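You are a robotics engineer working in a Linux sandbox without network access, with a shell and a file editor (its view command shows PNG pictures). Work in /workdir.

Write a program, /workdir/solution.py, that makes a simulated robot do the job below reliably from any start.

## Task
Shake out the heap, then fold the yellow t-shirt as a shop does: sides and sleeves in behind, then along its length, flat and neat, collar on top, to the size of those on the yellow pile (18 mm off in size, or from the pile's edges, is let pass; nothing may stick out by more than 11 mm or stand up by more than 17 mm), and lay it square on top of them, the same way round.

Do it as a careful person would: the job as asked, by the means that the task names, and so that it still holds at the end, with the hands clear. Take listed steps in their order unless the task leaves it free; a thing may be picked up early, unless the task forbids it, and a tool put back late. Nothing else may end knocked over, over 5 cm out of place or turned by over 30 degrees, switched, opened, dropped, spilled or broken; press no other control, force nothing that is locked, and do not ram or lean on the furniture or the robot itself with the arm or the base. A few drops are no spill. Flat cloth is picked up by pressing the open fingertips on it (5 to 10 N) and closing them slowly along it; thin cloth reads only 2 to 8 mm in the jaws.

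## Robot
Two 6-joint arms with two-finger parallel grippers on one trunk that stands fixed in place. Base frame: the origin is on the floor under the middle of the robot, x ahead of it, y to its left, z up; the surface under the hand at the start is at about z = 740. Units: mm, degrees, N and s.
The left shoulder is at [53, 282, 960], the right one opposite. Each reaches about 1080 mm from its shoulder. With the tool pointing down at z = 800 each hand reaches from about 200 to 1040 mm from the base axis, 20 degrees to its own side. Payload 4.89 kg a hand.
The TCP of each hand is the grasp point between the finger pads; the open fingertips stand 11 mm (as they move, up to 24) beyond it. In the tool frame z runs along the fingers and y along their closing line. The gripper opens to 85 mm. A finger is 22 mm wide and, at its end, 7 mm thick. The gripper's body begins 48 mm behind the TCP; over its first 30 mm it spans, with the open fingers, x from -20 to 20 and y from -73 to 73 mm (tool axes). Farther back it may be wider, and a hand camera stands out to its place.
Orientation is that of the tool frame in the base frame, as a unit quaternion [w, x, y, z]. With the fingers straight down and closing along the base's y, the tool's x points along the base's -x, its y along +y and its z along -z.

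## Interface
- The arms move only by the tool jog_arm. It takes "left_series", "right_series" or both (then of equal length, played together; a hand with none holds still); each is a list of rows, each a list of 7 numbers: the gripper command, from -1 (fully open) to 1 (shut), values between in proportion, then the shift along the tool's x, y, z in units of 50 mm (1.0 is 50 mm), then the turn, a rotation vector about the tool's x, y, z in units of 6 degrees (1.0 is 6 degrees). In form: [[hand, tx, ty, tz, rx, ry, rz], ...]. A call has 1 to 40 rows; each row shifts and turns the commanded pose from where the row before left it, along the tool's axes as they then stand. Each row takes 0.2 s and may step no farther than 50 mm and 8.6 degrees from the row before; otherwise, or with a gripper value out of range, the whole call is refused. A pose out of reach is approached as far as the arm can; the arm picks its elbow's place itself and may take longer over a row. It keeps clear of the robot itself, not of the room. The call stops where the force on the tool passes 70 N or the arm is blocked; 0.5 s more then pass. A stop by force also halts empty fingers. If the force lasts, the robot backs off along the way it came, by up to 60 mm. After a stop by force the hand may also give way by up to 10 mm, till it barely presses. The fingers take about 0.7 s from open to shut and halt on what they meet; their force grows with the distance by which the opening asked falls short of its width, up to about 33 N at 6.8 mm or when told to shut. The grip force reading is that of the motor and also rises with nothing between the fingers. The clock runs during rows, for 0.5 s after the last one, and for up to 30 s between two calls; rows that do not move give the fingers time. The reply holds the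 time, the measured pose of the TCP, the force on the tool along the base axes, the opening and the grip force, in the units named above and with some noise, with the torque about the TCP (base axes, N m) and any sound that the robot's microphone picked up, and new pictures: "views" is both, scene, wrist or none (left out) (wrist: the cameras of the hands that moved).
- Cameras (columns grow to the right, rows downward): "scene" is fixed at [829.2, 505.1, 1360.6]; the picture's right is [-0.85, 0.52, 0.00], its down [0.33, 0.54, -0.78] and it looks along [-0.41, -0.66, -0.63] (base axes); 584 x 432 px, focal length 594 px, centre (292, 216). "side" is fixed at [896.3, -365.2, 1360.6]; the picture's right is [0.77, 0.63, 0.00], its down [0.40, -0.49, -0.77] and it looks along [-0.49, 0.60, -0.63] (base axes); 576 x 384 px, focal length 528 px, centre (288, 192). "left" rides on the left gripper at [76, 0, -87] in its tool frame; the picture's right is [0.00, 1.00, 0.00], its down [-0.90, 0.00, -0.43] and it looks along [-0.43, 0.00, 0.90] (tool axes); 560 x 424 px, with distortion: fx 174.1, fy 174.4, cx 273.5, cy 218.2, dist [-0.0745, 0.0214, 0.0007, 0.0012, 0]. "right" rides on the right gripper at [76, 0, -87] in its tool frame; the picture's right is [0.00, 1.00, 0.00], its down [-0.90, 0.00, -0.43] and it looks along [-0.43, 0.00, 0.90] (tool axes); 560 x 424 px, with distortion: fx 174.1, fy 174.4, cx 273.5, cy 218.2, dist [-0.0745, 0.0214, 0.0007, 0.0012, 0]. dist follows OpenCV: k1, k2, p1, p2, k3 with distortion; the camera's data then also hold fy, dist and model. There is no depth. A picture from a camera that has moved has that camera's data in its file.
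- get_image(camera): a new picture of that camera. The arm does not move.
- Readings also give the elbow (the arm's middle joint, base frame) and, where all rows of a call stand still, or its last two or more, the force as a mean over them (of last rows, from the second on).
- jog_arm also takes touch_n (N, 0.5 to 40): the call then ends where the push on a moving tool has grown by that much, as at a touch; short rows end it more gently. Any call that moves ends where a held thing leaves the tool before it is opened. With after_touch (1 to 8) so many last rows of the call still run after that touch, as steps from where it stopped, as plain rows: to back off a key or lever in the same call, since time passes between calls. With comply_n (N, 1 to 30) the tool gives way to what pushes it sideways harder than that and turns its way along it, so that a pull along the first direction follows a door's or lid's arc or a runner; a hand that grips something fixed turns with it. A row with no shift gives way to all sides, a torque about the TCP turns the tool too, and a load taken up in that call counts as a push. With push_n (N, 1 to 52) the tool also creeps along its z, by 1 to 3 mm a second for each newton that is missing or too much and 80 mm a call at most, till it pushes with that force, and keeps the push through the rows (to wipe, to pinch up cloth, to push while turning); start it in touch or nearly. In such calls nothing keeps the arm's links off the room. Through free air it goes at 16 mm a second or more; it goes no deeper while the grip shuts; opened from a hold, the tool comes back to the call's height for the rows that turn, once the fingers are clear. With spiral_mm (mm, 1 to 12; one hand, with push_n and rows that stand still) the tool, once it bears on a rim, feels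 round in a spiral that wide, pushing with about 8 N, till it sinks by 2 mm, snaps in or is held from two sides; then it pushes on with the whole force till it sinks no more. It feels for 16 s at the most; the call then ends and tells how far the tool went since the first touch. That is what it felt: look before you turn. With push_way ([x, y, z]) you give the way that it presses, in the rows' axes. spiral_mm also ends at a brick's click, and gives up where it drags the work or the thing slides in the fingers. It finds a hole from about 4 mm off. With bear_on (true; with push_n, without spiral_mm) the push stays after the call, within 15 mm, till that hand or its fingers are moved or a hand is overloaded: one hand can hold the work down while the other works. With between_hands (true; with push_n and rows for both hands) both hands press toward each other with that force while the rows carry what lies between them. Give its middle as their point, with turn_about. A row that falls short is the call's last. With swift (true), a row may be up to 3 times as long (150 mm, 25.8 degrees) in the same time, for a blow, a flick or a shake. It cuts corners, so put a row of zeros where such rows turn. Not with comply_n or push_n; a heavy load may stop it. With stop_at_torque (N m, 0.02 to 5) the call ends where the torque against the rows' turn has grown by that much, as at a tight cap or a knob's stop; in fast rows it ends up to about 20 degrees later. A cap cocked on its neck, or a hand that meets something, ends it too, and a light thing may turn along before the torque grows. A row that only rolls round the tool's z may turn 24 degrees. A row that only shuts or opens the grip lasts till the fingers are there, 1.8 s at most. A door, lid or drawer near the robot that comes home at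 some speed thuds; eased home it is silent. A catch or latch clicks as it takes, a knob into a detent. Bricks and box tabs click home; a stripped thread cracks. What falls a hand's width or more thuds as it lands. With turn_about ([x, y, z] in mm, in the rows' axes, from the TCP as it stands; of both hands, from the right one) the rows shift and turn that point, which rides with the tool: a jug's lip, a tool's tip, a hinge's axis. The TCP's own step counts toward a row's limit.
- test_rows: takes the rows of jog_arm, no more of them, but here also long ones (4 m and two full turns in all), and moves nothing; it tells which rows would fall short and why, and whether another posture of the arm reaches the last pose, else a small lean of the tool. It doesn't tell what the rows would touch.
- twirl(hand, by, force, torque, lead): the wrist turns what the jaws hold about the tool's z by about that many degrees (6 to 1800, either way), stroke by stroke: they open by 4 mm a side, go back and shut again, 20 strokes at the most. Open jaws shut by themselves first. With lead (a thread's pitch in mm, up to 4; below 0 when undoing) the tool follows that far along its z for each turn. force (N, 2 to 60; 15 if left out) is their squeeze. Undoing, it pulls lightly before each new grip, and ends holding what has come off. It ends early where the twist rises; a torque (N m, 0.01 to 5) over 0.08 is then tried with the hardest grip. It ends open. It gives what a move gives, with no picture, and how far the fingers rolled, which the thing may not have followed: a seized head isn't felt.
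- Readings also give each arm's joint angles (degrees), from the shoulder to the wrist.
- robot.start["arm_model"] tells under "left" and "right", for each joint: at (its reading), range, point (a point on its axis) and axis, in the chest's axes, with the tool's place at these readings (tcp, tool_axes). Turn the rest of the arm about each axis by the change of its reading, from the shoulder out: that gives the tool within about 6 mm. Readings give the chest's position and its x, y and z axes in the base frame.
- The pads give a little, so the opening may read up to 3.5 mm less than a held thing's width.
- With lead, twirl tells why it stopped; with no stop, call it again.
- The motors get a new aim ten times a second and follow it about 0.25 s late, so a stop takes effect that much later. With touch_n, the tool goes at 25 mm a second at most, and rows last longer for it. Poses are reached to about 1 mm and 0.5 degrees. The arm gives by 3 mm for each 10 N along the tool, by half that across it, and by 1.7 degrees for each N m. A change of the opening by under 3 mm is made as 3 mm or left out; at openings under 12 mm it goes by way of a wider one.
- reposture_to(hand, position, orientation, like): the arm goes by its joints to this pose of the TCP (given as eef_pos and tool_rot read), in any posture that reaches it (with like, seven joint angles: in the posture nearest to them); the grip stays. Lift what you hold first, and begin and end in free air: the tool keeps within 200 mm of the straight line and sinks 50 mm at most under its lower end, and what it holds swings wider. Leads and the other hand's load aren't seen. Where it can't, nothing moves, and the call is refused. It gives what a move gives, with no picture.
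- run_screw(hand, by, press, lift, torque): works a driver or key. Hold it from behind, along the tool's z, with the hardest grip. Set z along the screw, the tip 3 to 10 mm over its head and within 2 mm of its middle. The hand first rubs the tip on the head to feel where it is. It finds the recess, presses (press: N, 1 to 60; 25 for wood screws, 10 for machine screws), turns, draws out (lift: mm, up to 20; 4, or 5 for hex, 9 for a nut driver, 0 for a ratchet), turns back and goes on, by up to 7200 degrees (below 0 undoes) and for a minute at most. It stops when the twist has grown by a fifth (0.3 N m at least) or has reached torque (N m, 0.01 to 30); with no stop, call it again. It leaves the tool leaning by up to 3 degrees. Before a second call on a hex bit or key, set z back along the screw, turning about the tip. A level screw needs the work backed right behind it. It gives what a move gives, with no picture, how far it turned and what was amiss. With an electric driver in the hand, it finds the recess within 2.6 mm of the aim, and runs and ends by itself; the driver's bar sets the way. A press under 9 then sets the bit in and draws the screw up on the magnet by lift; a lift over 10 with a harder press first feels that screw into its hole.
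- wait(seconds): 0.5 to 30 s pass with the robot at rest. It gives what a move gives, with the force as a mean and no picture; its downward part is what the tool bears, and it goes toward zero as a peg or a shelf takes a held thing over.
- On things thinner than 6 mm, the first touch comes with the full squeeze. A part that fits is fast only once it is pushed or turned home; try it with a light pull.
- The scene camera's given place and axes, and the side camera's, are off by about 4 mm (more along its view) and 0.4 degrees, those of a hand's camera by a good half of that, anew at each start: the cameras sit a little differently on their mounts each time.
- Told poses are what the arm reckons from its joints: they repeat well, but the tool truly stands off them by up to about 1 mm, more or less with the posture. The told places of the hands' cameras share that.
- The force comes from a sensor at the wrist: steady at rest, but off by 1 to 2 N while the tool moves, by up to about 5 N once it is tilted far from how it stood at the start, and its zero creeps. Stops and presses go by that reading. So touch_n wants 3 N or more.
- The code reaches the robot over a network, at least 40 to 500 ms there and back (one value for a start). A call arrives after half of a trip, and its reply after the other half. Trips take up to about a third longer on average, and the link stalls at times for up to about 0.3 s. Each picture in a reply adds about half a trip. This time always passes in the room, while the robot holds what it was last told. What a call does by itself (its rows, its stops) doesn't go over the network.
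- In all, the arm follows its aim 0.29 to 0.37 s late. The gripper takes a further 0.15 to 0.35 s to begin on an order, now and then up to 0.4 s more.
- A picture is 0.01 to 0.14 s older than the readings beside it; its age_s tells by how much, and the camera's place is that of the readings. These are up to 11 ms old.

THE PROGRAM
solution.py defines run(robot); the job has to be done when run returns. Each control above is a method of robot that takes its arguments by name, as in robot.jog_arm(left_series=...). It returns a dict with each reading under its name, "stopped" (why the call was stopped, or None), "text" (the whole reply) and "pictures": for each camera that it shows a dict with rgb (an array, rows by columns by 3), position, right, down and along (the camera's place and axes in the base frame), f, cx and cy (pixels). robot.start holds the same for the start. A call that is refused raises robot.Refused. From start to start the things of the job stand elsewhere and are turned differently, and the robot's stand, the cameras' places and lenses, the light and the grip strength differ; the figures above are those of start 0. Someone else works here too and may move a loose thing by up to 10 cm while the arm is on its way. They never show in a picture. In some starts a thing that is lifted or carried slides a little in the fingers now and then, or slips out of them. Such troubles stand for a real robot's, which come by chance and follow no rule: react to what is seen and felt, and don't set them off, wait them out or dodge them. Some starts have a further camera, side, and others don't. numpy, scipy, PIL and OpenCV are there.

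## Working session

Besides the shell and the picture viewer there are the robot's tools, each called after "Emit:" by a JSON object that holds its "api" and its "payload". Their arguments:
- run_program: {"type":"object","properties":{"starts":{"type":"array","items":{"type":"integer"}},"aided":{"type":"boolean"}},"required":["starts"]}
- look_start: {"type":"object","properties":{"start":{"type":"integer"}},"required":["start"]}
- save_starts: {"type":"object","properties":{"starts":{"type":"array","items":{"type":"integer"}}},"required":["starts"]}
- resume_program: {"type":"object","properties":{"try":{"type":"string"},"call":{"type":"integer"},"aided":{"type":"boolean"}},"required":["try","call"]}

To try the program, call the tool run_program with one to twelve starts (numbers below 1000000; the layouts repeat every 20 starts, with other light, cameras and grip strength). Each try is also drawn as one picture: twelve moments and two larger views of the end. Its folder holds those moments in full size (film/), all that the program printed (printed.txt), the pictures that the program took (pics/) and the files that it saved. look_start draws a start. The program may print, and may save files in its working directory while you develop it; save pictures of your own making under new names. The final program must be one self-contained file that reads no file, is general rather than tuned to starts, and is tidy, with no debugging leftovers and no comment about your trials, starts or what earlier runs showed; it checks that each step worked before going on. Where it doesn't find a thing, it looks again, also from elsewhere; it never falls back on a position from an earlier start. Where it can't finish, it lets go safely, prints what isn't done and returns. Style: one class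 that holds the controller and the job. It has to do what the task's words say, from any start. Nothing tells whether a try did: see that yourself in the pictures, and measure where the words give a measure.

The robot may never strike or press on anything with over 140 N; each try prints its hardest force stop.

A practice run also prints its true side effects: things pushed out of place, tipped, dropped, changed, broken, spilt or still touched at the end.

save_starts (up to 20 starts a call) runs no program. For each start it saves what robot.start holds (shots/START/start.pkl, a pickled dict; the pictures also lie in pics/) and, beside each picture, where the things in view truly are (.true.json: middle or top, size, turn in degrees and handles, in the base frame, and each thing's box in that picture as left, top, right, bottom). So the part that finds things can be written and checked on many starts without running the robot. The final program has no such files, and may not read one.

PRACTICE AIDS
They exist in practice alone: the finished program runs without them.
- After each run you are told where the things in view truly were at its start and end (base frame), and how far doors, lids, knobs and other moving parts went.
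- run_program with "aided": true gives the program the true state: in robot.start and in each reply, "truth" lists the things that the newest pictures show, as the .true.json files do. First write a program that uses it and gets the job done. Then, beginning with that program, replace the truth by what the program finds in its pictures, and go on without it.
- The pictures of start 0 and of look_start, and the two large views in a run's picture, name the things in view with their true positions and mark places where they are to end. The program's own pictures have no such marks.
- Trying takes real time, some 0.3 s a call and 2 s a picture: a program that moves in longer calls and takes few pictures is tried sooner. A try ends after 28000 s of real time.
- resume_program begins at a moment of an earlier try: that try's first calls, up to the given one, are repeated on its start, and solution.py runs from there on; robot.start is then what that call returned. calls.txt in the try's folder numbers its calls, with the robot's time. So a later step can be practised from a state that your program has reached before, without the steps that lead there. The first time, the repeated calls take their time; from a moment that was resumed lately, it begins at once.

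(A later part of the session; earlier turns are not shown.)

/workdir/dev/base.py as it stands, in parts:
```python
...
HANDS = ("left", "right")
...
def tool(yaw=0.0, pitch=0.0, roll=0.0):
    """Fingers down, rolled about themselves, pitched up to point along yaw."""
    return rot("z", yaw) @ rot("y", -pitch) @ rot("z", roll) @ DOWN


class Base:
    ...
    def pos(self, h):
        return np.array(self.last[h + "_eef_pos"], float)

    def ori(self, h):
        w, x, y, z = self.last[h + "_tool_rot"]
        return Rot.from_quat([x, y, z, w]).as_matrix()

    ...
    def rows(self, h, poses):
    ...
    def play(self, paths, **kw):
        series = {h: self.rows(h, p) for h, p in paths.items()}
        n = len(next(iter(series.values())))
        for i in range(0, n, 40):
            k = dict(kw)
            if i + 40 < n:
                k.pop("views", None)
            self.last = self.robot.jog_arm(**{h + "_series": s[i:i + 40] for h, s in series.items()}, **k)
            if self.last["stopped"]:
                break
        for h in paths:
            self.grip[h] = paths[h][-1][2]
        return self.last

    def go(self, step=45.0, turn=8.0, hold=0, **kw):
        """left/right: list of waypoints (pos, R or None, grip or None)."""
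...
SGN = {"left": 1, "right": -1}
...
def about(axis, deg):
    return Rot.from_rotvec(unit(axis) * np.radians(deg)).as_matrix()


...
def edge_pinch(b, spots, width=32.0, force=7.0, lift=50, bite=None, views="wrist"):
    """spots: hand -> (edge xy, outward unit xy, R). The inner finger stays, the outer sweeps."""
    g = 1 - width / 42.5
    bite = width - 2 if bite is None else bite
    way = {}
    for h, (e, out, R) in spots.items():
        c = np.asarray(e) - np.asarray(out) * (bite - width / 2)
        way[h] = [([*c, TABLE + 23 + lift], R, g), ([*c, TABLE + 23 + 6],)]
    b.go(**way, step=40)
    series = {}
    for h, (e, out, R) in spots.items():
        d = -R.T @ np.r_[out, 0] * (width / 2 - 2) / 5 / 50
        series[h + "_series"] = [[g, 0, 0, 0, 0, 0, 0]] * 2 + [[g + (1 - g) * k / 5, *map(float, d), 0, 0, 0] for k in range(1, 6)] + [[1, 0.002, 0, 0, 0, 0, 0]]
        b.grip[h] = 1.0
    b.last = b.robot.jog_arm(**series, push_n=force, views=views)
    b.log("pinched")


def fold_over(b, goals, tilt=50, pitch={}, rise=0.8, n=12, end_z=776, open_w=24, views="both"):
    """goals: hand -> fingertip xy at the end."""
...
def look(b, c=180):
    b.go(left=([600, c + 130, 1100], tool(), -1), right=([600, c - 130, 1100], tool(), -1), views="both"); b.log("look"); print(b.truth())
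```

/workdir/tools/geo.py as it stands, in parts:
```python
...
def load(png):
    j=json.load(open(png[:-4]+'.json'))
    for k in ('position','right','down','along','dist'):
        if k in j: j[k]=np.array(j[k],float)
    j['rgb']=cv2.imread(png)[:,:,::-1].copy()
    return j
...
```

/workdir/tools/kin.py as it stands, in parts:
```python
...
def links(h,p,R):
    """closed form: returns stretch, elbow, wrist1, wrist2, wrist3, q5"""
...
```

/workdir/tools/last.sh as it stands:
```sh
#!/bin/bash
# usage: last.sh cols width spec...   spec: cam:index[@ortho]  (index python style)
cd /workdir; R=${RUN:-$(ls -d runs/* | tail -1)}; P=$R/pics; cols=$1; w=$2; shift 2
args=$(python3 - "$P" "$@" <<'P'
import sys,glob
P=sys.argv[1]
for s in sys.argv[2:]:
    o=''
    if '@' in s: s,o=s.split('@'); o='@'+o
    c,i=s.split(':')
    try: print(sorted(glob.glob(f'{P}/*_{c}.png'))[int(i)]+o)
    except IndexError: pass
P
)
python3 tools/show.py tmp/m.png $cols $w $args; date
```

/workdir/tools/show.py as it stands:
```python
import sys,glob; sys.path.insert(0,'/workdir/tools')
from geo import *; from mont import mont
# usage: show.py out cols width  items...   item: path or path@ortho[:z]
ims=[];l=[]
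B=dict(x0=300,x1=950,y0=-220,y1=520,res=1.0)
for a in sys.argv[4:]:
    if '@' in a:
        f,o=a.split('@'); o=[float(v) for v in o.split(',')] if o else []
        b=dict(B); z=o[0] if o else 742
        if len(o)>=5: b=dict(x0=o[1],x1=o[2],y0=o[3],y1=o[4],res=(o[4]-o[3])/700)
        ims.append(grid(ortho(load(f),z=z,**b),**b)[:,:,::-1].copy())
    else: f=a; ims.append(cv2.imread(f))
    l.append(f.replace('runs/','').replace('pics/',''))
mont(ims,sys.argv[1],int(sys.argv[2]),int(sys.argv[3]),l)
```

View /workdir/tmp/m.png

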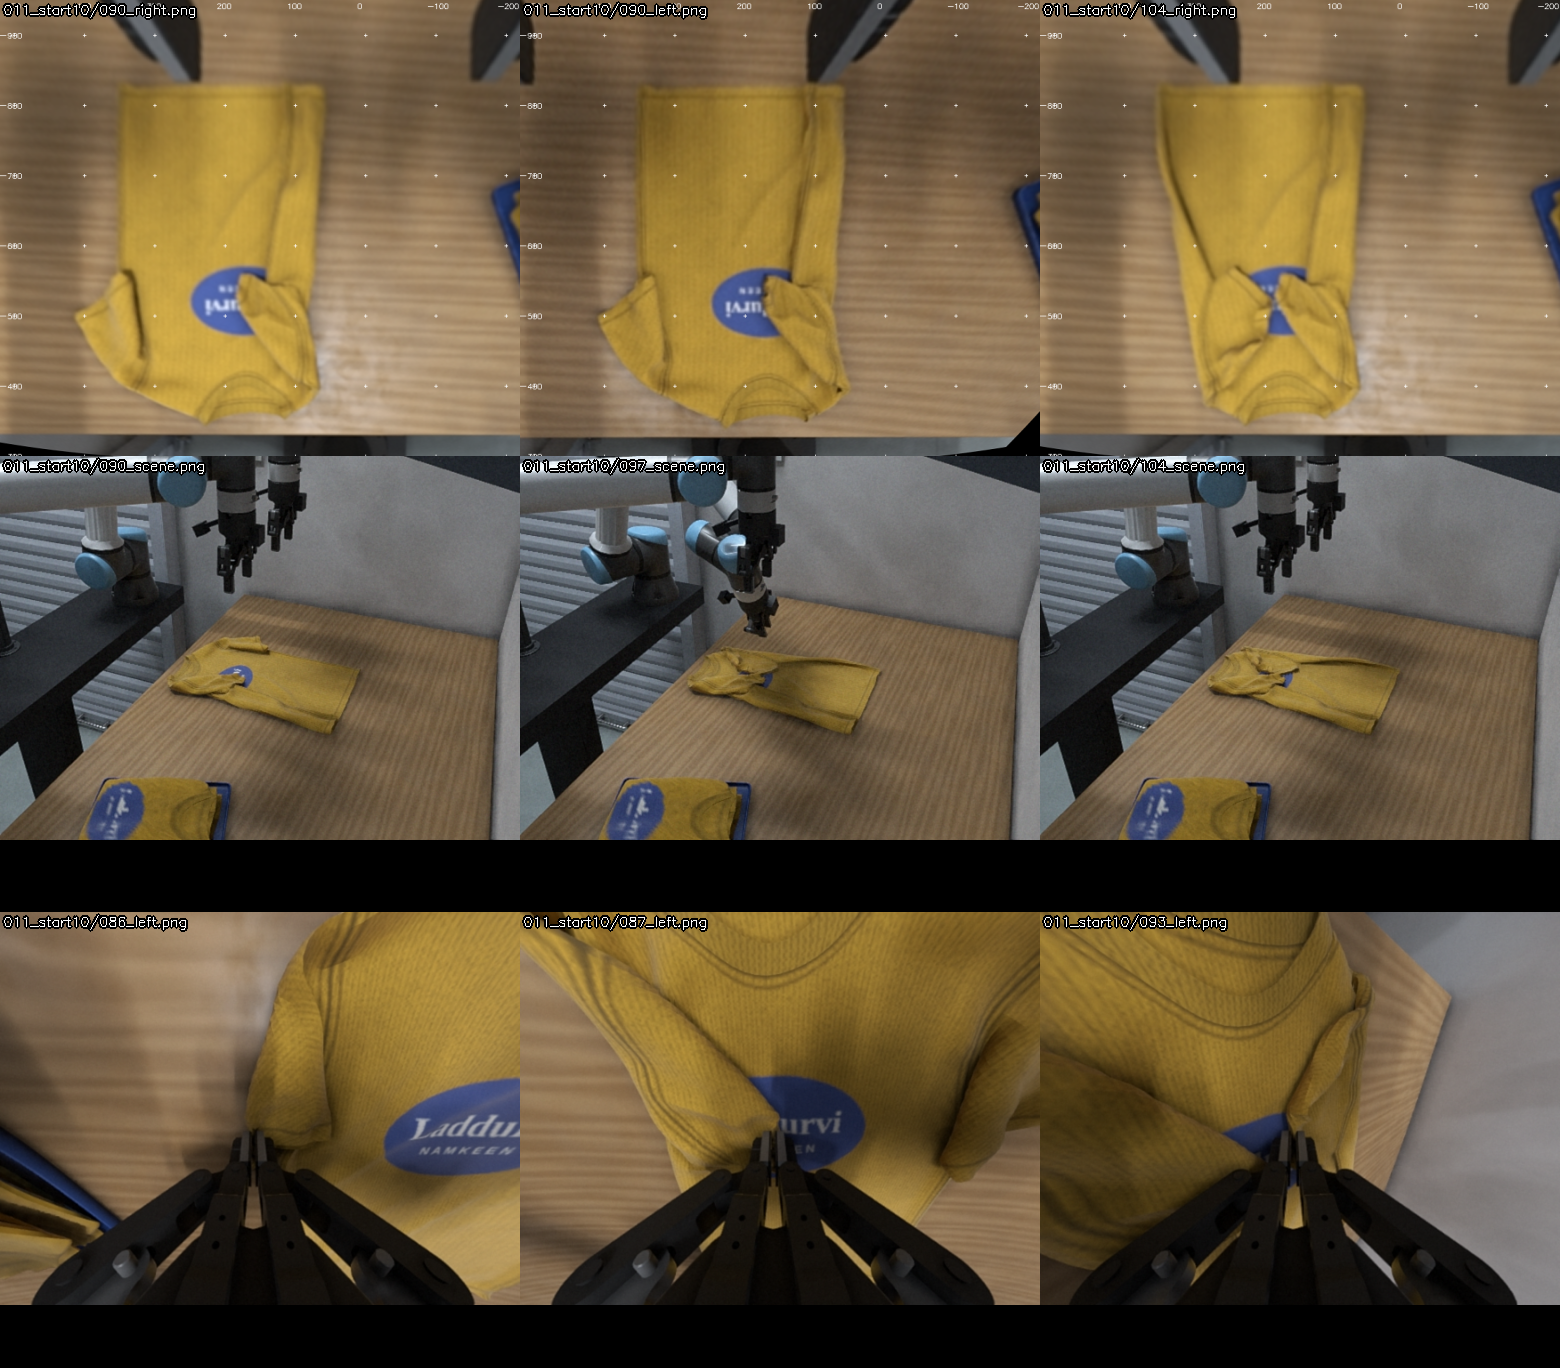

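```bash
cd /workdir; python3 - <<'E'
s=open('dev/base.py').read()
# closing: end with a big step
s=s.replace('''        d = -R.T @ np.r_[out, 0] * (width / 2 - 2) / 5 / 50
        series[h + "_series"] = [[g, 0, 0, 0, 0, 0, 0]] * 2 + [[g + (1 - g) * k / 5, *map(float, d), 0, 0, 0] for k in range(1, 6)] + [[1, 0.002, 0, 0, 0, 0, 0]]''',
'''        d = -R.T @ np.r_[out, 0] * (width / 2 - 2) / 4 / 50
        series[h + "_series"] = [[g, 0, 0, 0, 0, 0, 0]] * 2 + [[g + (1 - g) * k, *map(float, d), 0, 0, 0] for k in (0.2, 0.4, 0.6, 1)] + [[1, 0.002, 0, 0, 0, 0, 0], [1, -0.002, 0, 0, 0, 0, 0]]''')
s=s.replace('''        for h in paths:
            self.grip[h] = paths[h][-1][2]
''','''        for h in paths:
            self.grip[h] = paths[h][-1][2]
            if "push_n" not in kw and np.linalg.norm(self.pos(h) - paths[h][-1][0]) > 6:
                print("SHORT", h, self.pos(h), paths[h][-1][0], self.last["text"][:400])
''')
open('dev/base.py','w').write(s)
E
cat > dev/e9.py <<'E'

def run(robot):
    b = Base(robot)
    b.go(left=([700, 340, 950], tool()), right=([600, -50, 1050], tool()))
    edge_pinch(b, {"left": ([800, 353], [0, 1], tool())})
    p = b.pos("left"); fold_over(b, {"left": [p[0], 2 * 280 - p[1] - 10]}, tilt=55, views="wrist")
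    look(b)
    Rl, Rr = tool(0, 0, -90), tool(0, 8, 90)
    b.go(left=([780, 270, 900], Rl, 0), right=([780, 70, 900], Rr, 0))
    edge_pinch(b, {"left": ([826, 258], [1, 0], Rl), "right": ([826, 88], [1, 0], Rr)}, width=36)
    tips = {h: b.pos(h)[:2] for h in HANDS}
    fold_over(b, {h: [2 * 590 - p[0] - 8, p[1]] for h, p in tips.items()}, tilt=25, rise=0.75, end_z=786, n=16)
    look(b)
E
cat dev/base.py dev/e9.py > solution.py; python3 - <<'E'
import sys; sys.path.insert(0,'/workdir/tools')
from kin import *
import json,glob
for s in range(20):
    t=json.load(open(sorted(glob.glob(f'/workdir/shots/{s}/pics/*.true.json'))[0]))
    allt=[]
    for f in glob.glob(f'/workdir/shots/{s}/pics/*.true.json'):
        t=json.load(open(f)); allt+= t if isinstance(t,list) else t['things']
    p=[x for x in allt if x['name'].startswith('folded')]
    if s==0: print(p[0])
E
```

```text
{'name': 'folded yellow t-shirt', 'centre': [453.0, -319.0, 775.0], 'size': [215.0, 244.0, 21.0], 'yaw': -102.0, 'tilt': 0, 'foot_top_z': [765.0, 785.0], 'box': [0, 313, 113, 384]}
```

Emit:
{"api": "resume_program", "payload": {"try": "011_start10", "call": 71, "aided": true}}

```text
start 10: the program ran to its end; ended at 247 s after 14 calls; force stops 0; side effects: none; picture: runs/012_start10/film.png
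truly, at the start (base frame, mm): yellow t-shirt middle [609.0, 40.0, 775.0], its own corners (two of the hem, then the upper outer ends) [[690.0, 35.0, 742.0], [614.0, 17.0, 741.0], [592.0, 138.0, 741.0], [670.0, -33.0, 744.0]], the middle of its top edge [518.0, 93.0, 741.0], 17% lying open; folded yellow t-shirt middle [588.0, -332.0, 775.0], turned -70.0 degrees; folded yellow t-shirt middle [597.0, -321.0, 754.0], turned -72.0 degrees; t-shirt tray middle [592.0, -328.0, 746.0], turned -71.0 degrees
truly, at the end (base frame, mm): yellow t-shirt middle [578.0, 182.0, 748.0], its own corners (two of the hem, then the upper outer ends) [[825.0, 113.0, 754.0], [817.0, 201.0, 755.0], [496.0, 196.0, 764.0], [521.0, 137.0, 750.0]], the middle of its top edge [361.0, 175.0, 742.0], 56% lying open; folded yellow t-shirt middle [588.0, -332.0, 775.0], turned -70.0 degrees; folded yellow t-shirt middle [597.0, -321.0, 754.0], turned -72.0 degrees; t-shirt tray middle [592.0, -328.0, 746.0], turned -71.0 degrees
1.2] F[-0.3, -0.2, 0.1] w24.1 g0.0
SHORT left [766.6 180.  872.7] [379.16872921 120.55324373 856.84863286] t: 244.9
left_eef_pos: [766.6, 180.0, 872.7]
left_tool_rot: [-0.001, 0.028, 0.924, 0.38]
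left_wrist_force: [0.1, -0.3, 0.8]
left_ft_torque: [-0.08, 0.02, -0.03]
left_width: 24.1
left_finger_force: 0.1
left_joint angles: [20.8, 53.2, 0.0, 57.6, 92.7, 131.7, 24.3]
left_elbow: [376.1, 292.9, 1215.0]
left hand out of reach, approached as far as the arm can: row 1 (row 1: the arm would meet the other a
SHORT right [ 597.9   -8.9 1039.3] [535.57319897  -8.79912741 880.44847021] t: 244.9
left_eef_pos: [766.6, 180.0, 872.7]
left_tool_rot: [-0.001, 0.028, 0.924, 0.38]
left_wrist_force: [0.1, -0.3, 0.8]
left_ft_torque: [-0.08, 0.02, -0.03]
left_width: 24.1
left_finger_force: 0.1
left_joint angles: [20.8, 53.2, 0.0, 57.6, 92.7, 131.7, 24.3]
left_elbow: [376.1, 292.9, 1215.0]
left hand out of reach, approached as far as the arm can: row 1 (row 1: the arm would meet the other a
[  66.1s t=244.9] back  | l [766.6, 180.0, 872.7] F[0.1, -0.3, 0.8] w24.1 g0.1 | r [597.9, -8.9, 1039.3] F[0.2, -0.1, 0.3] w24.1 g0.1
SHORT left [766.6 180.  872.8] [ 600.  310. 1100.] t: 246.7
left_eef_pos: [766.6, 180.0, 872.8]
left_tool_rot: [-0.001, 0.028, 0.924, 0.38]
left_wrist_force: [0.2, -0.3, 0.6]
left_ft_torque: [-0.05, 0.03, -0.03]
left_width: 85.1
left_finger_force: 0.1
left_joint angles: [20.8, 53.2, 0.0, 57.6, 92.7, 131.7, 24.3]
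left_elbow: [375.0, 293.0, 1215.0]
left hand out of reach, approached as far as the arm can: row 1 (row 1: the arm would meet the other a
SHORT right [ 598.5   -5.7 1042.6] [ 600.   50. 1100.] t: 246.7
left_eef_pos: [766.6, 180.0, 872.8]
left_tool_rot: [-0.001, 0.028, 0.924, 0.38]
left_wrist_force: [0.2, -0.3, 0.6]
left_ft_torque: [-0.05, 0.03, -0.03]
left_width: 85.1
left_finger_force: 0.1
left_joint angles: [20.8, 53.2, 0.0, 57.6, 92.7, 131.7, 24.3]
left_elbow: [375.0, 293.0, 1215.0]
left hand out of reach, approached as far as the arm can: row 1 (row 1: the arm would meet the other a
[  68.3s t=246.7] look  | l [766.6, 180.0, 872.8] F[0.2, -0.3, 0.6] w85.1 g0.1 | r [598.5, -5.7, 1042.6] F[-0.2, -0.1, 0.4] w85.1 g0.0
{'name': 'yellow t-shirt', 'centre': [578.0, 182.0, 748.0], 'corners': [[372.0, 282.0, 752.0], [379.0, 81.0, 746.0], [825.0, 65.0, 742.0], [828.0, 276.0, 747.0]], 'top_z': 772.0, 'own_corners': [[825.0, 113.0, 754.0], [817.0, 201.0, 755.0], [496.0, 196.0, 764.0], [521.0, 137.0, 750.0]], 'lies_open': 0.56, 'neck': [361.0, 175.0, 742.0]}
```

```bash
cd /workdir; ls runs/012_start10/pics | grep png | tr '\n' ' '; tools/last.sh 3 520 right:1@ left:-1@ right:-1@ scene:1 scene:2 scene:-1 left:-3 left:-2 right:-2
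```

```text
107_left.png 107_right.png 107_scene.png 110_left.png 111_left.png 115_left.png 115_right.png 115_scene.png 118_left.png 118_right.png 119_left.png 119_right.png 119_scene.png 122_left.png 122_right.png 122_scene.png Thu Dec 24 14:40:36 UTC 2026
```

View /workdir/tmp/m.png

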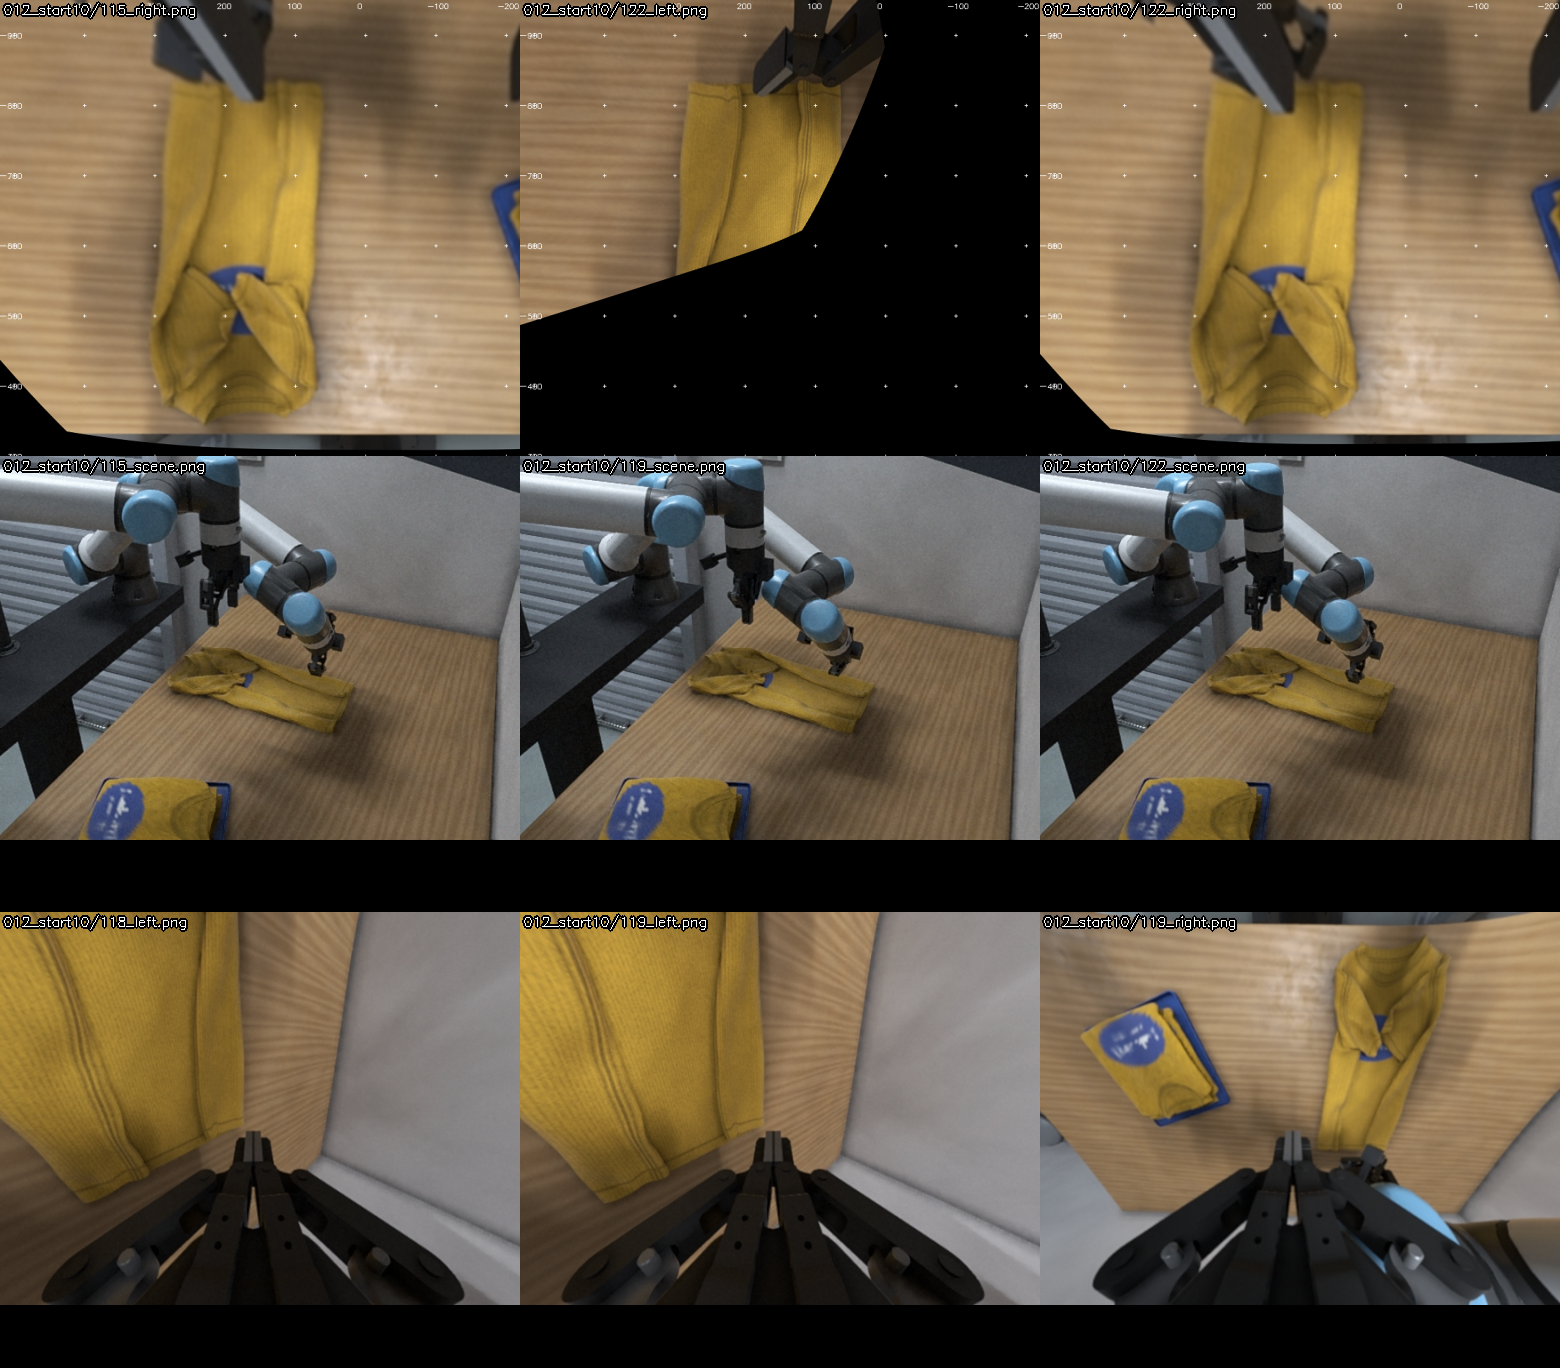

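```bash
cd /workdir; grep -v "^left_\|^right_\|^chest" runs/012_start10/printed.txt | cut -c1-400 | head -40; tail -15 runs/012_start10/calls.txt; python3 - <<'E'
import pickle
S=pickle.load(open('/workdir/shots/0/start.pkl','rb'))
print(S.keys()); print(S['arm_model'])
E
```

```text
[  22.7s t=225.5] pinched  | l [801.1, 325.8, 766.3] F[-0.1, 2.4, 6.4] w3.0 g30.4 | r [600.0, -50.8, 1049.9] F[-0.2, 0.0, 0.2] w84.7 g0.0
[  43.1s t=229.1] over  | l [800.3, 205.0, 772.2] F[0.4, 0.1, 0.8] w3.0 g30.7 | r [600.2, -50.9, 1049.8] F[-0.2, 0.2, 0.3] w84.7 g0.1
[  51.0s t=231.0] open  | l [800.3, 205.3, 772.3] F[0.6, 0.1, 1.3] w23.7 g0.0 | r [600.2, -50.7, 1049.8] F[-0.2, 0.3, 0.2] w84.7 g0.0
[  57.0s t=233.2] back  | l [800.5, 156.0, 850.1] F[0.7, 0.1, 1.5] w23.7 g0.0 | r [600.2, -50.7, 1049.8] F[-0.1, 0.2, 0.1] w84.7 g0.1
SHORT left [766.  182.4 892.9] [ 600.  310. 1100.] t: 235.2
left hand out of reach, approached as far as the arm can: row 2 (row 2: the arm would meet the other arm;
SHORT right [ 600.2  -25.4 1062.5] [ 600.   50. 1100.] t: 235.2
left hand out of reach, approached as far as the arm can: row 2 (row 2: the arm would meet the other arm;
[  59.2s t=235.2] look  | l [766.0, 182.4, 892.9] F[1.1, 0.1, 1.6] w85.1 g0.0 | r [600.2, -25.4, 1062.5] F[-0.4, -0.3, -0.3] w84.7 g0.0
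{'name': 'yellow t-shirt', 'centre': [578.0, 182.0, 748.0], 'corners': [[372.0, 282.0, 752.0], [379.0, 81.0, 746.0], [825.0, 65.0, 742.0], [828.0, 276.0, 747.0]], 'top_z': 772.0, 'own_corners': [[825.0, 113.0, 754.0], [817.0, 201.0, 755.0], [496.0, 196.0, 764.0], [521.0, 137.0, 750.0]], 'lies_open': 0.56, 'neck': [361.0, 175.0, 742.0]}
SHORT left [766.  182.3 892.9] [780. 270. 900.] t: 236.6
left hand out of reach, approached as far as the arm can: row 1 (row 1: the arm would meet the other arm
SHORT right [ 600.2  -25.4 1062.5] [780.  70. 900.] t: 236.6
left hand out of reach, approached as far as the arm can: row 1 (row 1: the arm would meet the other arm
SHORT left [767.6 185.4 890.1] [810. 258. 769.] t: 237.8
left hand out of reach, approached as far as the arm can: row 1 (row 1: the arm would meet the other arm
SHORT right [ 601.7  -24.8 1060.6] [810.  88. 769.] t: 237.8
left hand out of reach, approached as far as the arm can: row 1 (row 1: the arm would meet the other arm
[  62.6s t=240.3] pinched  | l [766.7, 180.0, 872.7] F[0.2, -0.4, 0.7] w0.0 g21.8 | r [601.5, -8.8, 1051.0] F[-0.3, 0.0, 0.1] w0.0 g23.0
SHORT left [766.6 180.  872.7] [398.05880448 163.52680248 779.47968445] t: 241.5
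left hand out of reach, approached as far as the arm can: row 1 (row 1: the arm would meet the other a
SHORT right [ 601.4   -8.8 1051.2] [560.82148887  -8.7997582  786.01939842] t: 241.5
left hand out of reach, approached as far as the arm can: row 1 (row 1: the arm would meet the other a
[  64.3s t=241.5] over stopped in row 1 (left hand): the arm was blocked (arm near the other arm); the commanded pose is now the measured one | l [766.6, 180.0, 872.7] F[0.1, -0.4, 0.8] w0.0 g22.1 | r [601.4, -8.8, 1051.2] F[-0.2, -0.1, 0.3] w0.0 g23.1
[  65.3s t=243.7] open  | l [766.6, 180.0, 872.7] F[0.1, -0.2, 0.7] w24.1 g0.1 | r [601.5, -8.8, 1051.2] F[-0.3, -0.2, 0.1] w24.1 g0.0
SHORT left [766.6 180.  872.7] [379.16872921 120.55324373 856.84863286] t: 244.9
left hand out of reach, approached as far as the arm can: row 1 (row 1: the arm would meet the other a
SHORT right [ 597.9   -8.9 1039.3] [535.57319897  -8.79912741 880.44847021] t: 244.9
left hand out of reach, approached as far as the arm can: row 1 (row 1: the arm would meet the other a
[  66.1s t=244.9] back  | l [766.6, 180.0, 872.7] F[0.1, -0.3, 0.8] w24.1 g0.1 | r [597.9, -8.9, 1039.3] F[0.2, -0.1, 0.3] w24.1 g0.1
SHORT left [766.6 180.  872.8] [ 600.  310. 1100.] t: 246.7
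left hand out of reach, approached as far as the arm can: row 1 (row 1: the arm would meet the other a
SHORT right [ 598.5   -5.7 1042.6] [ 600.   50. 1100.] t: 246.7
left hand out of reach, approached as far as the arm can: row 1 (row 1: the arm would meet the other a
[  68.3s t=246.7] look  | l [766.6, 180.0, 872.8] F[0.2, -0.3, 0.6] w85.1 g0.1 | r [598.5, -5.7, 1042.6] F[-0.2, -0.1, 0.4] w85.1 g0.0
{'name': 'yellow t-shirt', 'centre': [578.0, 182.0, 748.0], 'corners': [[372.0, 282.0, 752.0], [379.0, 81.0, 746.0], [825.0, 65.0, 742.0], [828.0, 276.0, 747.0]], 'top_z': 772.0, 'own_corners': [[825.0, 113.0, 754.0], [817.0, 201.0, 755.0], [496.0, 196.0, 764.0], [521.0, 137.0, 750.0]], 'lies_open': 0.56, 'neck': [361.0, 175.0, 742.0]}
71 218.1 s jog_arm
72 220.5 s jog_arm
73 222.9 s jog_arm
74 225.5 s jog_arm
75 229.1 s jog_arm
76 231.0 s jog_arm
77 233.2 s jog_arm
78 235.2 s jog_arm
79 236.6 s jog_arm
80 237.8 s jog_arm
81 240.3 s jog_arm
82 241.5 s jog_arm
83 243.7 s jog_arm
84 244.9 s jog_arm
85 246.7 s jog_arm
dict_keys(['stopped', 'text', 't', 'left_eef_pos', 'left_tool_rot', 'left_wrist_force', 'left_ft_torque', 'left_width', 'left_finger_force', 'left_joint angles', 'left_elbow', 'right_eef_pos', 'right_tool_rot', 'right_wrist_force', 'right_ft_torque', 'right_width', 'right_finger_force', 'right_joint angles', 'right_elbow', 'chest position', 'chest axes', 'pictures', 'arm_model'])
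{'left': {'at': [2.97, 3.95, 0.0, 110.17, 114.12, 90.0, 2.99], 'range': [[-170.0, 170.0], [-95.0, 112.0], [0.0, 0.0], [2.0, 164.0], [-66.0, 273.0], [-170.0, 170.0], [-175.0, 175.0]], 'point': [[60.0, 420.0, 0.0], [52.9, 282.2, 0.0], [52.9, 282.2, 0.0], [88.9, 411.5, 424.0], [446.2, 393.0, 263.8], [439.6, 266.1, 263.8], [539.5, 260.9, 163.8]], 'axis': [[0.0, 0.0, -1.0], [0.0518, 0.9987, 0.0], [0.0, 0.0, 0.0], [0.0518, 0.9987, 0.0], [-0.0518, -0.9987, 0.0], [0.9987, -0.0518, 0.0001], [-0.0001, 0.0, 1.0]], 'slides': [False, False, False, False, False, False, False], 'tcp': [539.5, 260.9, 21.8], 'tool_axes': [[-1.0, -0.0004, -0.0001], [-0.0004, 1.0, 0.0], [0.0001, 0.0, -1.0]]}, 'right': {'at': [12.26, 14.08, 0.0, 93.85, 107.97, 89.98, 12.22], 'range': [[-170.0, 170.0], [-95.0, 112.0], [0.0, 0.0], [2.0, 164.0], [-66.0, 273.0], [-170.0, 170.0], [-175.0, 175.0]], 'point': [[60.0, -420.0, 0.0], [30.7, -285.1, 0.0], [30.7, -285.1, 0.0], [159.6, -391.2, 412.2], [524.0, -312.0, 291.5], [497.1, -187.9, 291.5], [594.8, -166.6, 191.6]], 'axis': [[0.0, 0.0, 1.0], [-0.2123, 0.9772, 0.0], [0.0, 0.0, 0.0], [-0.2123, 0.9772, 0.0], [0.2123, -0.9772, 0.0], [-0.9772, -0.2123, -0.0007], [0.0006, 0.0005, -1.0]], 'slides': [False, False, False, False, False, False, False], 'tcp': [594.9, -166.5, 49.6], 'tool_axes': [[-1.0, -0.0008, -0.0006], [-0.0008, 1.0, 0.0005], [0.0006, 0.0005, -1.0]]}}
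```

```bash
cd /workdir; cat > dev/e10.py <<'E'

def run(robot):
    b = Base(robot)
    b.go(left=([550, 330, 1050], tool()), right=([550, -150, 1050], tool()))
    rng = np.random.default_rng(int(b.robot.start["left_eef_pos"][0] * 10))
    out = []
    t0 = time.time()
    for i in range(400):
        c = np.array([rng.uniform(350, 750), rng.uniform(-250, 250), rng.uniform(780, 1200)])
        paths = {}
        for h in HANDS:
            q = c + [rng.normal() * 80, SGN[h] * rng.uniform(-40, 80), rng.normal() * 80]
            q[2] = max(q[2], 770)
            tilt = abs(rng.normal()) * 25
            a = rng.uniform(0, 2 * np.pi)
            S = about([np.cos(a), np.sin(a), 0], tilt) @ tool(0, 0, rng.uniform(-110, 110))
            p, R = b.pos(h), b.ori(h)
            w = Rot.from_matrix(R.T @ S).as_rotvec()
            g = 1.0 if i % 2 else -1.0
            paths[h] = [(p + (q - p) * a, R @ Rot.from_rotvec(w * a).as_matrix(), g) for a in np.r_[np.linspace(0.08, 0.4, 5), np.linspace(0.43, 1, 35)]]
        try:
            r = robot.test_rows(**{h + "_series": b.rows(h, p) for h, p in paths.items()})
        except robot.Refused as e:
            print("refused", e); continue
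        if i < 4: print({k: v for k, v in r.items()})
        out.append((paths, r["text"]))
        if time.time() - t0 > 400: break
    pickle.dump(out, open("tests.pkl", "wb"))
    print(len(out), time.time() - t0)
E
cat dev/base.py dev/e10.py > solution.py
```

```text
(no output)
```

Emit:
{"api": "run_program", "payload": {"starts": [0,1,2], "aided": true}}

```text
start 0: the program ran to its end; ended at 22 s after 401 calls; force stops 0; side effects: none; picture: runs/013_start0/film.png
truly, at the start (base frame, mm): yellow t-shirt middle [477.0, 110.0, 775.0], its own corners (two of the hem, then the upper outer ends) [[396.0, 115.0, 742.0], [472.0, 133.0, 741.0], [494.0, 12.0, 741.0], [416.0, 183.0, 744.0]], the middle of its top edge [568.0, 57.0, 741.0], 17% lying open; folded yellow t-shirt middle [453.0, -319.0, 775.0], turned -102.0 degrees; folded yellow t-shirt middle [462.0, -322.0, 754.0], turned -104.0 degrees; t-shirt tray middle [458.0, -317.0, 746.0], turned -103.0 degrees
truly, at the end (base frame, mm): yellow t-shirt middle [477.0, 110.0, 775.0], its own corners (two of the hem, then the upper outer ends) [[396.0, 115.0, 742.0], [472.0, 133.0, 741.0], [494.0, 12.0, 741.0], [416.0, 183.0, 744.0]], the middle of its top edge [568.0, 57.0, 741.0], 17% lying open; folded yellow t-shirt middle [453.0, -319.0, 775.0], turned -102.0 degrees; folded yellow t-shirt middle [462.0, -322.0, 754.0], turned -104.0 degrees; t-shirt tray middle [458.0, -317.0, 746.0], turned -103.0 degrees
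, 244.0, 21.0], 'yaw': -104.0, 'tilt': 0, 'foot_top_z': [742.0, 766.0]}, {'name': 't-shirt tray', 'centre': [458.0, -317.0, 746.0], 'size': [240.0, 265.0, 13.0], 'yaw': -103.0, 'tilt': 0, 'foot_top_z': [740.0, 753.0]}], 'pictures': {}}
{'stopped': None, 'text': 'every row is in reach', 'every row is in reach': '', 'truth': [{'name': 'yellow t-shirt', 'centre': [477.0, 110.0, 775.0], 'corners': [[368.0, 178.0, 744.0], [449.0, 10.0, 746.0], [574.0, 45.0, 750.0], [515.0, 195.0, 750.0]], 'top_z': 868.0, 'own_corners': [[396.0, 115.0, 742.0], [472.0, 133.0, 741.0], [494.0, 12.0, 741.0], [416.0, 183.0, 744.0]], 'lies_open': 0.17, 'neck': [568.0, 57.0, 741.0]}, {'name': 'folded yellow t-shirt', 'centre': [453.0, -319.0, 775.0], 'size': [215.0, 244.0, 21.0], 'yaw': -102.0, 'tilt': 0, 'foot_top_z': [765.0, 785.0]}, {'name': 'folded yellow t-shirt', 'centre': [462.0, -322.0, 754.0], 'size': [215.0, 244.0, 21.0], 'yaw': -104.0, 'tilt': 0, 'foot_top_z': [742.0, 766.0]}, {'name': 't-shirt tray', 'centre': [458.0, -317.0, 746.0], 'size': [240.0, 265.0, 13.0], 'yaw': -103.0, 'tilt': 0, 'foot_top_z': [740.0, 753.0]}], 'pictures': {}}
{'stopped': None, 'text': 'left hand would fall short: row 39, 40 (row 39: the arm would meet the other arm; short by 6.0 mm and 0.0 degrees; no clear posture reaches the last pose from here; it does with the tool turned by [7.0, -29.0, 2.0] degrees about the base axes)', 'left hand would fall short': 'row 39, 40 (row 39: the arm would meet the other arm; short by 6.0 mm and 0.0 degrees; no clear posture reaches the last pose from here; it does with the tool turned by [7.0, -29.0, 2.0] degrees about the base axes)', 'truth': [{'name': 'yellow t-shirt', 'centre': [477.0, 110.0, 775.0], 'corners': [[368.0, 178.0, 744.0], [449.0, 10.0, 746.0], [574.0, 45.0, 750.0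], [515.0, 195.0, 750.0]], 'top_z': 868.0, 'own_corners': [[396.0, 115.0, 742.0], [472.0, 133.0, 741.0], [494.0, 12.0, 741.0], [416.0, 183.0, 744.0]], 'lies_open': 0.17, 'neck': [568.0, 57.0, 741.0]}, {'name': 'folded yellow t-shirt', 'centre': [453.0, -319.0, 775.0], 'size': [215.0, 244.0, 21.0], 'yaw': -102.0, 'tilt': 0, 'foot_top_z': [765.0, 785.0]}, {'name': 'folded yellow t-shirt', 'centre': [462.0, -322.0, 754.0], 'size': [215.0, 244.0, 21.0], 'yaw': -104.0, 'tilt': 0, 'foot_top_z': [742.0, 766.0]}, {'name': 't-shirt tray', 'centre': [458.0, -317.0, 746.0], 'size': [240.0, 265.0, 13.0], 'yaw': -103.0, 'tilt': 0, 'foot_top_z': [740.0, 753.0]}], 'pictures': {}}
400 99.36339998245239

start 1: the program ran to its end; ended at 31 s after 401 calls; force stops 0; side effects: none; picture: runs/013_start1/film.png
truly, at the start (base frame, mm): yellow t-shirt middle [477.0, 60.0, 775.0], its own corners (two of the hem, then the upper outer ends) [[396.0, 65.0, 742.0], [472.0, 83.0, 741.0], [494.0, -38.0, 741.0], [416.0, 133.0, 744.0]], the middle of its top edge [568.0, 7.0, 741.0], 17% lying open; folded yellow t-shirt middle [464.0, -292.0, 775.0], turned -114.0 degrees; folded yellow t-shirt middle [474.0, -288.0, 754.0], turned -116.0 degrees; t-shirt tray middle [470.0, -292.0, 746.0], turned -115.0 degrees
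truly, at the end (base frame, mm): yellow t-shirt middle [477.0, 60.0, 775.0], its own corners (two of the hem, then the upper outer ends) [[396.0, 65.0, 742.0], [472.0, 83.0, 741.0], [494.0, -38.0, 741.0], [416.0, 133.0, 744.0]], the middle of its top edge [568.0, 7.0, 741.0], 17% lying open; folded yellow t-shirt middle [464.0, -292.0, 775.0], turned -114.0 degrees; folded yellow t-shirt middle [474.0, -288.0, 754.0], turned -116.0 degrees; t-shirt tray middle [470.0, -292.0, 746.0], turned -115.0 degrees
4.0, 21.0], 'yaw': -114.0, 'tilt': 0, 'foot_top_z': [765.0, 785.0]}, {'name': 'folded yellow t-shirt', 'centre': [474.0, -288.0, 754.0], 'size': [215.0, 244.0, 21.0], 'yaw': -116.0, 'tilt': 0, 'foot_top_z': [742.0, 766.0]}, {'name': 't-shirt tray', 'centre': [470.0, -292.0, 746.0], 'size': [240.0, 265.0, 13.0], 'yaw': -115.0, 'tilt': 0, 'foot_top_z': [740.0, 753.0]}], 'pictures': {}}
{'stopped': None, 'text': 'left hand would fall short: row 40 (row 40: joint 3 at its end (1 is at the shoulder); short by 4.0 mm and 1.0 degrees; no clear posture reaches the last pose from here)', 'left hand would fall short': 'row 40 (row 40: joint 3 at its end (1 is at the shoulder); short by 4.0 mm and 1.0 degrees; no clear posture reaches the last pose from here)', 'truth': [{'name': 'yellow t-shirt', 'centre': [477.0, 60.0, 775.0], 'corners': [[368.0, 128.0, 744.0], [449.0, -40.0, 746.0], [574.0, -6.0, 750.0], [515.0, 145.0, 750.0]], 'top_z': 868.0, 'own_corners': [[396.0, 65.0, 742.0], [472.0, 83.0, 741.0], [494.0, -38.0, 741.0], [416.0, 133.0, 744.0]], 'lies_open': 0.17, 'neck': [568.0, 7.0, 741.0]}, {'name': 'folded yellow t-shirt', 'centre': [464.0, -292.0, 775.0], 'size': [215.0, 244.0, 21.0], 'yaw': -114.0, 'tilt': 0, 'foot_top_z': [765.0, 785.0]}, {'name': 'folded yellow t-shirt',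 'centre': [474.0, -288.0, 754.0], 'size': [215.0, 244.0, 21.0], 'yaw': -116.0, 'tilt': 0, 'foot_top_z': [742.0, 766.0]}, {'name': 't-shirt tray', 'centre': [470.0, -292.0, 746.0], 'size': [240.0, 265.0, 13.0], 'yaw': -115.0, 'tilt': 0, 'foot_top_z': [740.0, 753.0]}], 'pictures': {}}
{'stopped': None, 'text': 'every row is in reach', 'every row is in reach': '', 'truth': [{'name': 'yellow t-shirt', 'centre': [477.0, 60.0, 775.0], 'corners': [[368.0, 128.0, 744.0], [449.0, -40.0, 746.0], [574.0, -6.0, 750.0], [515.0, 145.0, 750.0]], 'top_z': 868.0, 'own_corners': [[396.0, 65.0, 742.0], [472.0, 83.0, 741.0], [494.0, -38.0, 741.0], [416.0, 133.0, 744.0]], 'lies_open': 0.17, 'neck': [568.0, 7.0, 741.0]}, {'name': 'folded yellow t-shirt', 'centre': [464.0, -292.0, 775.0], 'size': [215.0, 244.0, 21.0], 'yaw': -114.0, 'tilt': 0, 'foot_top_z': [765.0, 785.0]}, {'name': 'folded yellow t-shirt', 'centre': [474.0, -288.0, 754.0], 'size': [215.0, 244.0, 21.0], 'yaw': -116.0, 'tilt': 0, 'foot_top_z': [742.0, 766.0]}, {'name': 't-shirt tray', 'centre': [470.0, -292.0, 746.0], 'size': [240.0, 265.0, 13.0], 'yaw': -115.0, 'tilt': 0, 'foot_top_z': [740.0, 753.0]}], 'pictures': {}}
400 106.42635560035706

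start 2: the program ran to its end; ended at 184 s after 401 calls; force stops 0; side effects: none; picture: runs/013_start2/film.png
truly, at the start (base frame, mm): yellow t-shirt middle [609.0, 140.0, 775.0], its own corners (two of the hem, then the upper outer ends) [[690.0, 135.0, 742.0], [614.0, 117.0, 741.0], [592.0, 238.0, 741.0], [670.0, 67.0, 744.0]], the middle of its top edge [518.0, 193.0, 741.0], 17% lying open; folded yellow t-shirt middle [607.0, -213.0, 775.0], turned -110.0 degrees; folded yellow t-shirt middle [617.0, -211.0, 754.0], turned -112.0 degrees; t-shirt tray middle [613.0, -212.0, 746.0], turned -111.0 degrees
truly, at the end (base frame, mm): yellow t-shirt middle [609.0, 140.0, 775.0], its own corners (two of the hem, then the upper outer ends) [[690.0, 135.0, 742.0], [614.0, 117.0, 741.0], [592.0, 238.0, 741.0], [670.0, 67.0, 744.0]], the middle of its top edge [518.0, 193.0, 741.0], 17% lying open; folded yellow t-shirt middle [607.0, -213.0, 775.0], turned -110.0 degrees; folded yellow t-shirt middle [617.0, -211.0, 754.0], turned -112.0 degrees; t-shirt tray middle [613.0, -212.0, 746.0], turned -111.0 degrees
: [215.0, 244.0, 21.0], 'yaw': -110.0, 'tilt': 0, 'foot_top_z': [765.0, 785.0]}, {'name': 'folded yellow t-shirt', 'centre': [617.0, -211.0, 754.0], 'size': [215.0, 244.0, 21.0], 'yaw': -112.0, 'tilt': 0, 'foot_top_z': [742.0, 766.0]}, {'name': 't-shirt tray', 'centre': [613.0, -212.0, 746.0], 'size': [240.0, 265.0, 13.0], 'yaw': -111.0, 'tilt': 0, 'foot_top_z': [740.0, 753.0]}], 'pictures': {}}
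{'stopped': None, 'text': 'every row is in reach', 'every row is in reach': '', 'truth': [{'name': 'yellow t-shirt', 'centre': [609.0, 140.0, 775.0], 'corners': [[511.0, 206.0, 750.0], [571.0, 55.0, 750.0], [718.0, 72.0, 744.0], [637.0, 240.0, 746.0]], 'top_z': 867.0, 'own_corners': [[690.0, 135.0, 742.0], [614.0, 117.0, 741.0], [592.0, 238.0, 741.0], [670.0, 67.0, 744.0]], 'lies_open': 0.17, 'neck': [518.0, 193.0, 741.0]}, {'name': 'folded yellow t-shirt', 'centre': [607.0, -213.0, 775.0], 'size': [215.0, 244.0, 21.0], 'yaw': -110.0, 'tilt': 0, 'foot_top_z': [765.0, 785.0]}, {'name': 'folded yellow t-shirt', 'centre': [617.0, -211.0, 754.0], 'size': [215.0, 244.0, 21.0], 'yaw': -112.0, 'tilt': 0, 'foot_top_z': [742.0, 766.0]}, {'name': 't-shirt tray', 'centre': [613.0, -212.0, 746.0], 'size': [240.0, 265.0, 13.0], 'yaw': -111.0, 'tilt': 0, 'foot_top_z': [740.0, 753.0]}], 'pictures': {}}
{'stopped': None, 'text': 'left hand would fall short: row 32 (row 32: the arm would meet the other arm; short by 5.0 mm and 1.0 degrees; another posture of the arm reaches the last pose)', 'left hand would fall short': 'row 32 (row 32: the arm would meet the other arm; short by 5.0 mm and 1.0 degrees; another posture of the arm reaches the last pose)', 'truth': [{'name': 'yellow t-shirt', 'centre': [609.0, 140.0, 775.0], 'corners': [[511.0, 206.0, 750.0], [571.0, 55.0, 750.0], [718.0, 72.0, 744.0], [637.0, 240.0, 746.0]], 'top_z': 867.0, 'own_corners': [[690.0, 135.0, 742.0], [614.0, 117.0, 741.0], [592.0, 238.0, 741.0], [670.0, 67.0, 744.0]], 'lies_open': 0.17, 'neck': [518.0, 193.0, 741.0]}, {'name': 'folded yellow t-shirt', 'centre': [607.0, -213.0, 775.0], 'size': [215.0, 244.0, 21.0], 'yaw': -110.0, 'tilt': 0, 'foot_top_z': [765.0, 785.0]}, {'name': 'folded yellow t-shirt', 'centre':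 [617.0, -211.0, 754.0], 'size': [215.0, 244.0, 21.0], 'yaw': -112.0, 'tilt': 0, 'foot_top_z': [742.0, 766.0]}, {'name': 't-shirt tray', 'centre': [613.0, -212.0, 746.0], 'size': [240.0, 265.0, 13.0], 'yaw': -111.0, 'tilt': 0, 'foot_top_z': [740.0, 753.0]}], 'pictures': {}}
400 179.15168523788452
```

```bash
cd /workdir; cat > tools/fitcol.py <<'E'
import sys,re,glob,pickle,collections; sys.path.insert(0,'/workdir/tools')
from kin import *
from scipy.optimize import minimize
T=[]
for f in glob.glob('runs/013_start*/tests.pkl')+glob.glob('runs/013_start*/*/tests.pkl'): T+=pickle.load(open(f,'rb'))
print(len(T))
why=collections.Counter()
X=[];Y=[]
def pts(h,p,R):
    D,el,w1,w2,W,q5=links(h,p,R)
    s=1 if h=='left' else -1
    n=(w2-w1)/127*s
    base=np.array([60,420*s,960.])
    return np.array([base-s*138*(-n)*-1*0+s*138*n, el+s*138*n, el+7*s*n, w1+7*s*n*0, w2, W, p, R[:,0],R[:,1],R[:,2],n*s])
for paths,text in T:
    ms=re.findall(r'(left|right) hand would fall short: row [^(]*\(row (\d+): ([^;]*);',text)
    for m in ms: why[m[2]]+=1
    n=len(paths['left'])
    if ms:
        ms.sort(key=lambda m:int(m[1])); k=int(ms[0][1])-1
        if 'other arm' in ms[0][2] and k>5:
            for kk,y in ((k,1),(k-2,0)):
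                X.append([pts(h,*paths[h][kk][:2]) for h in ('left','right')]); Y.append(y)
        elif 'other arm' not in ms[0][2]:
            h=ms[0][0]; D,el,w1,w2,W,q5=links(h,*paths[h][k][:2])
            if why[ms[0][2]]<400 and 'joint 3' not in ms[0][2]: print(ms[0],paths[h][k][0].round(),round(D),round(q5))
    else:
        X.append([pts(h,*paths[h][-1][:2]) for h in ('left','right')]); Y.append(0)
print(why)
pickle.dump((np.array(X),np.array(Y)),open('tmp/col.pkl','wb')); print(len(Y),sum(Y))
E
python3 tools/fitcol.py | tail -30
```

```text
1200
('left', '31', "the arm would meet the robot's body") [210. 218. 814.] 150 90
('left', '23', "the arm would meet the robot's body") [399. 271. 850.] 145 79
('left', '40', "the arm would meet the robot's body") [431. 245. 918.] 144 71
('left', '32', "the arm would meet the robot's body") [ 194. -130.  808.] 440 85
Counter({'the arm would meet the other arm': 324, 'joint 3 at its end (1 is at the shoulder)': 182, "the arm would meet the robot's body": 4})
1345 312
```

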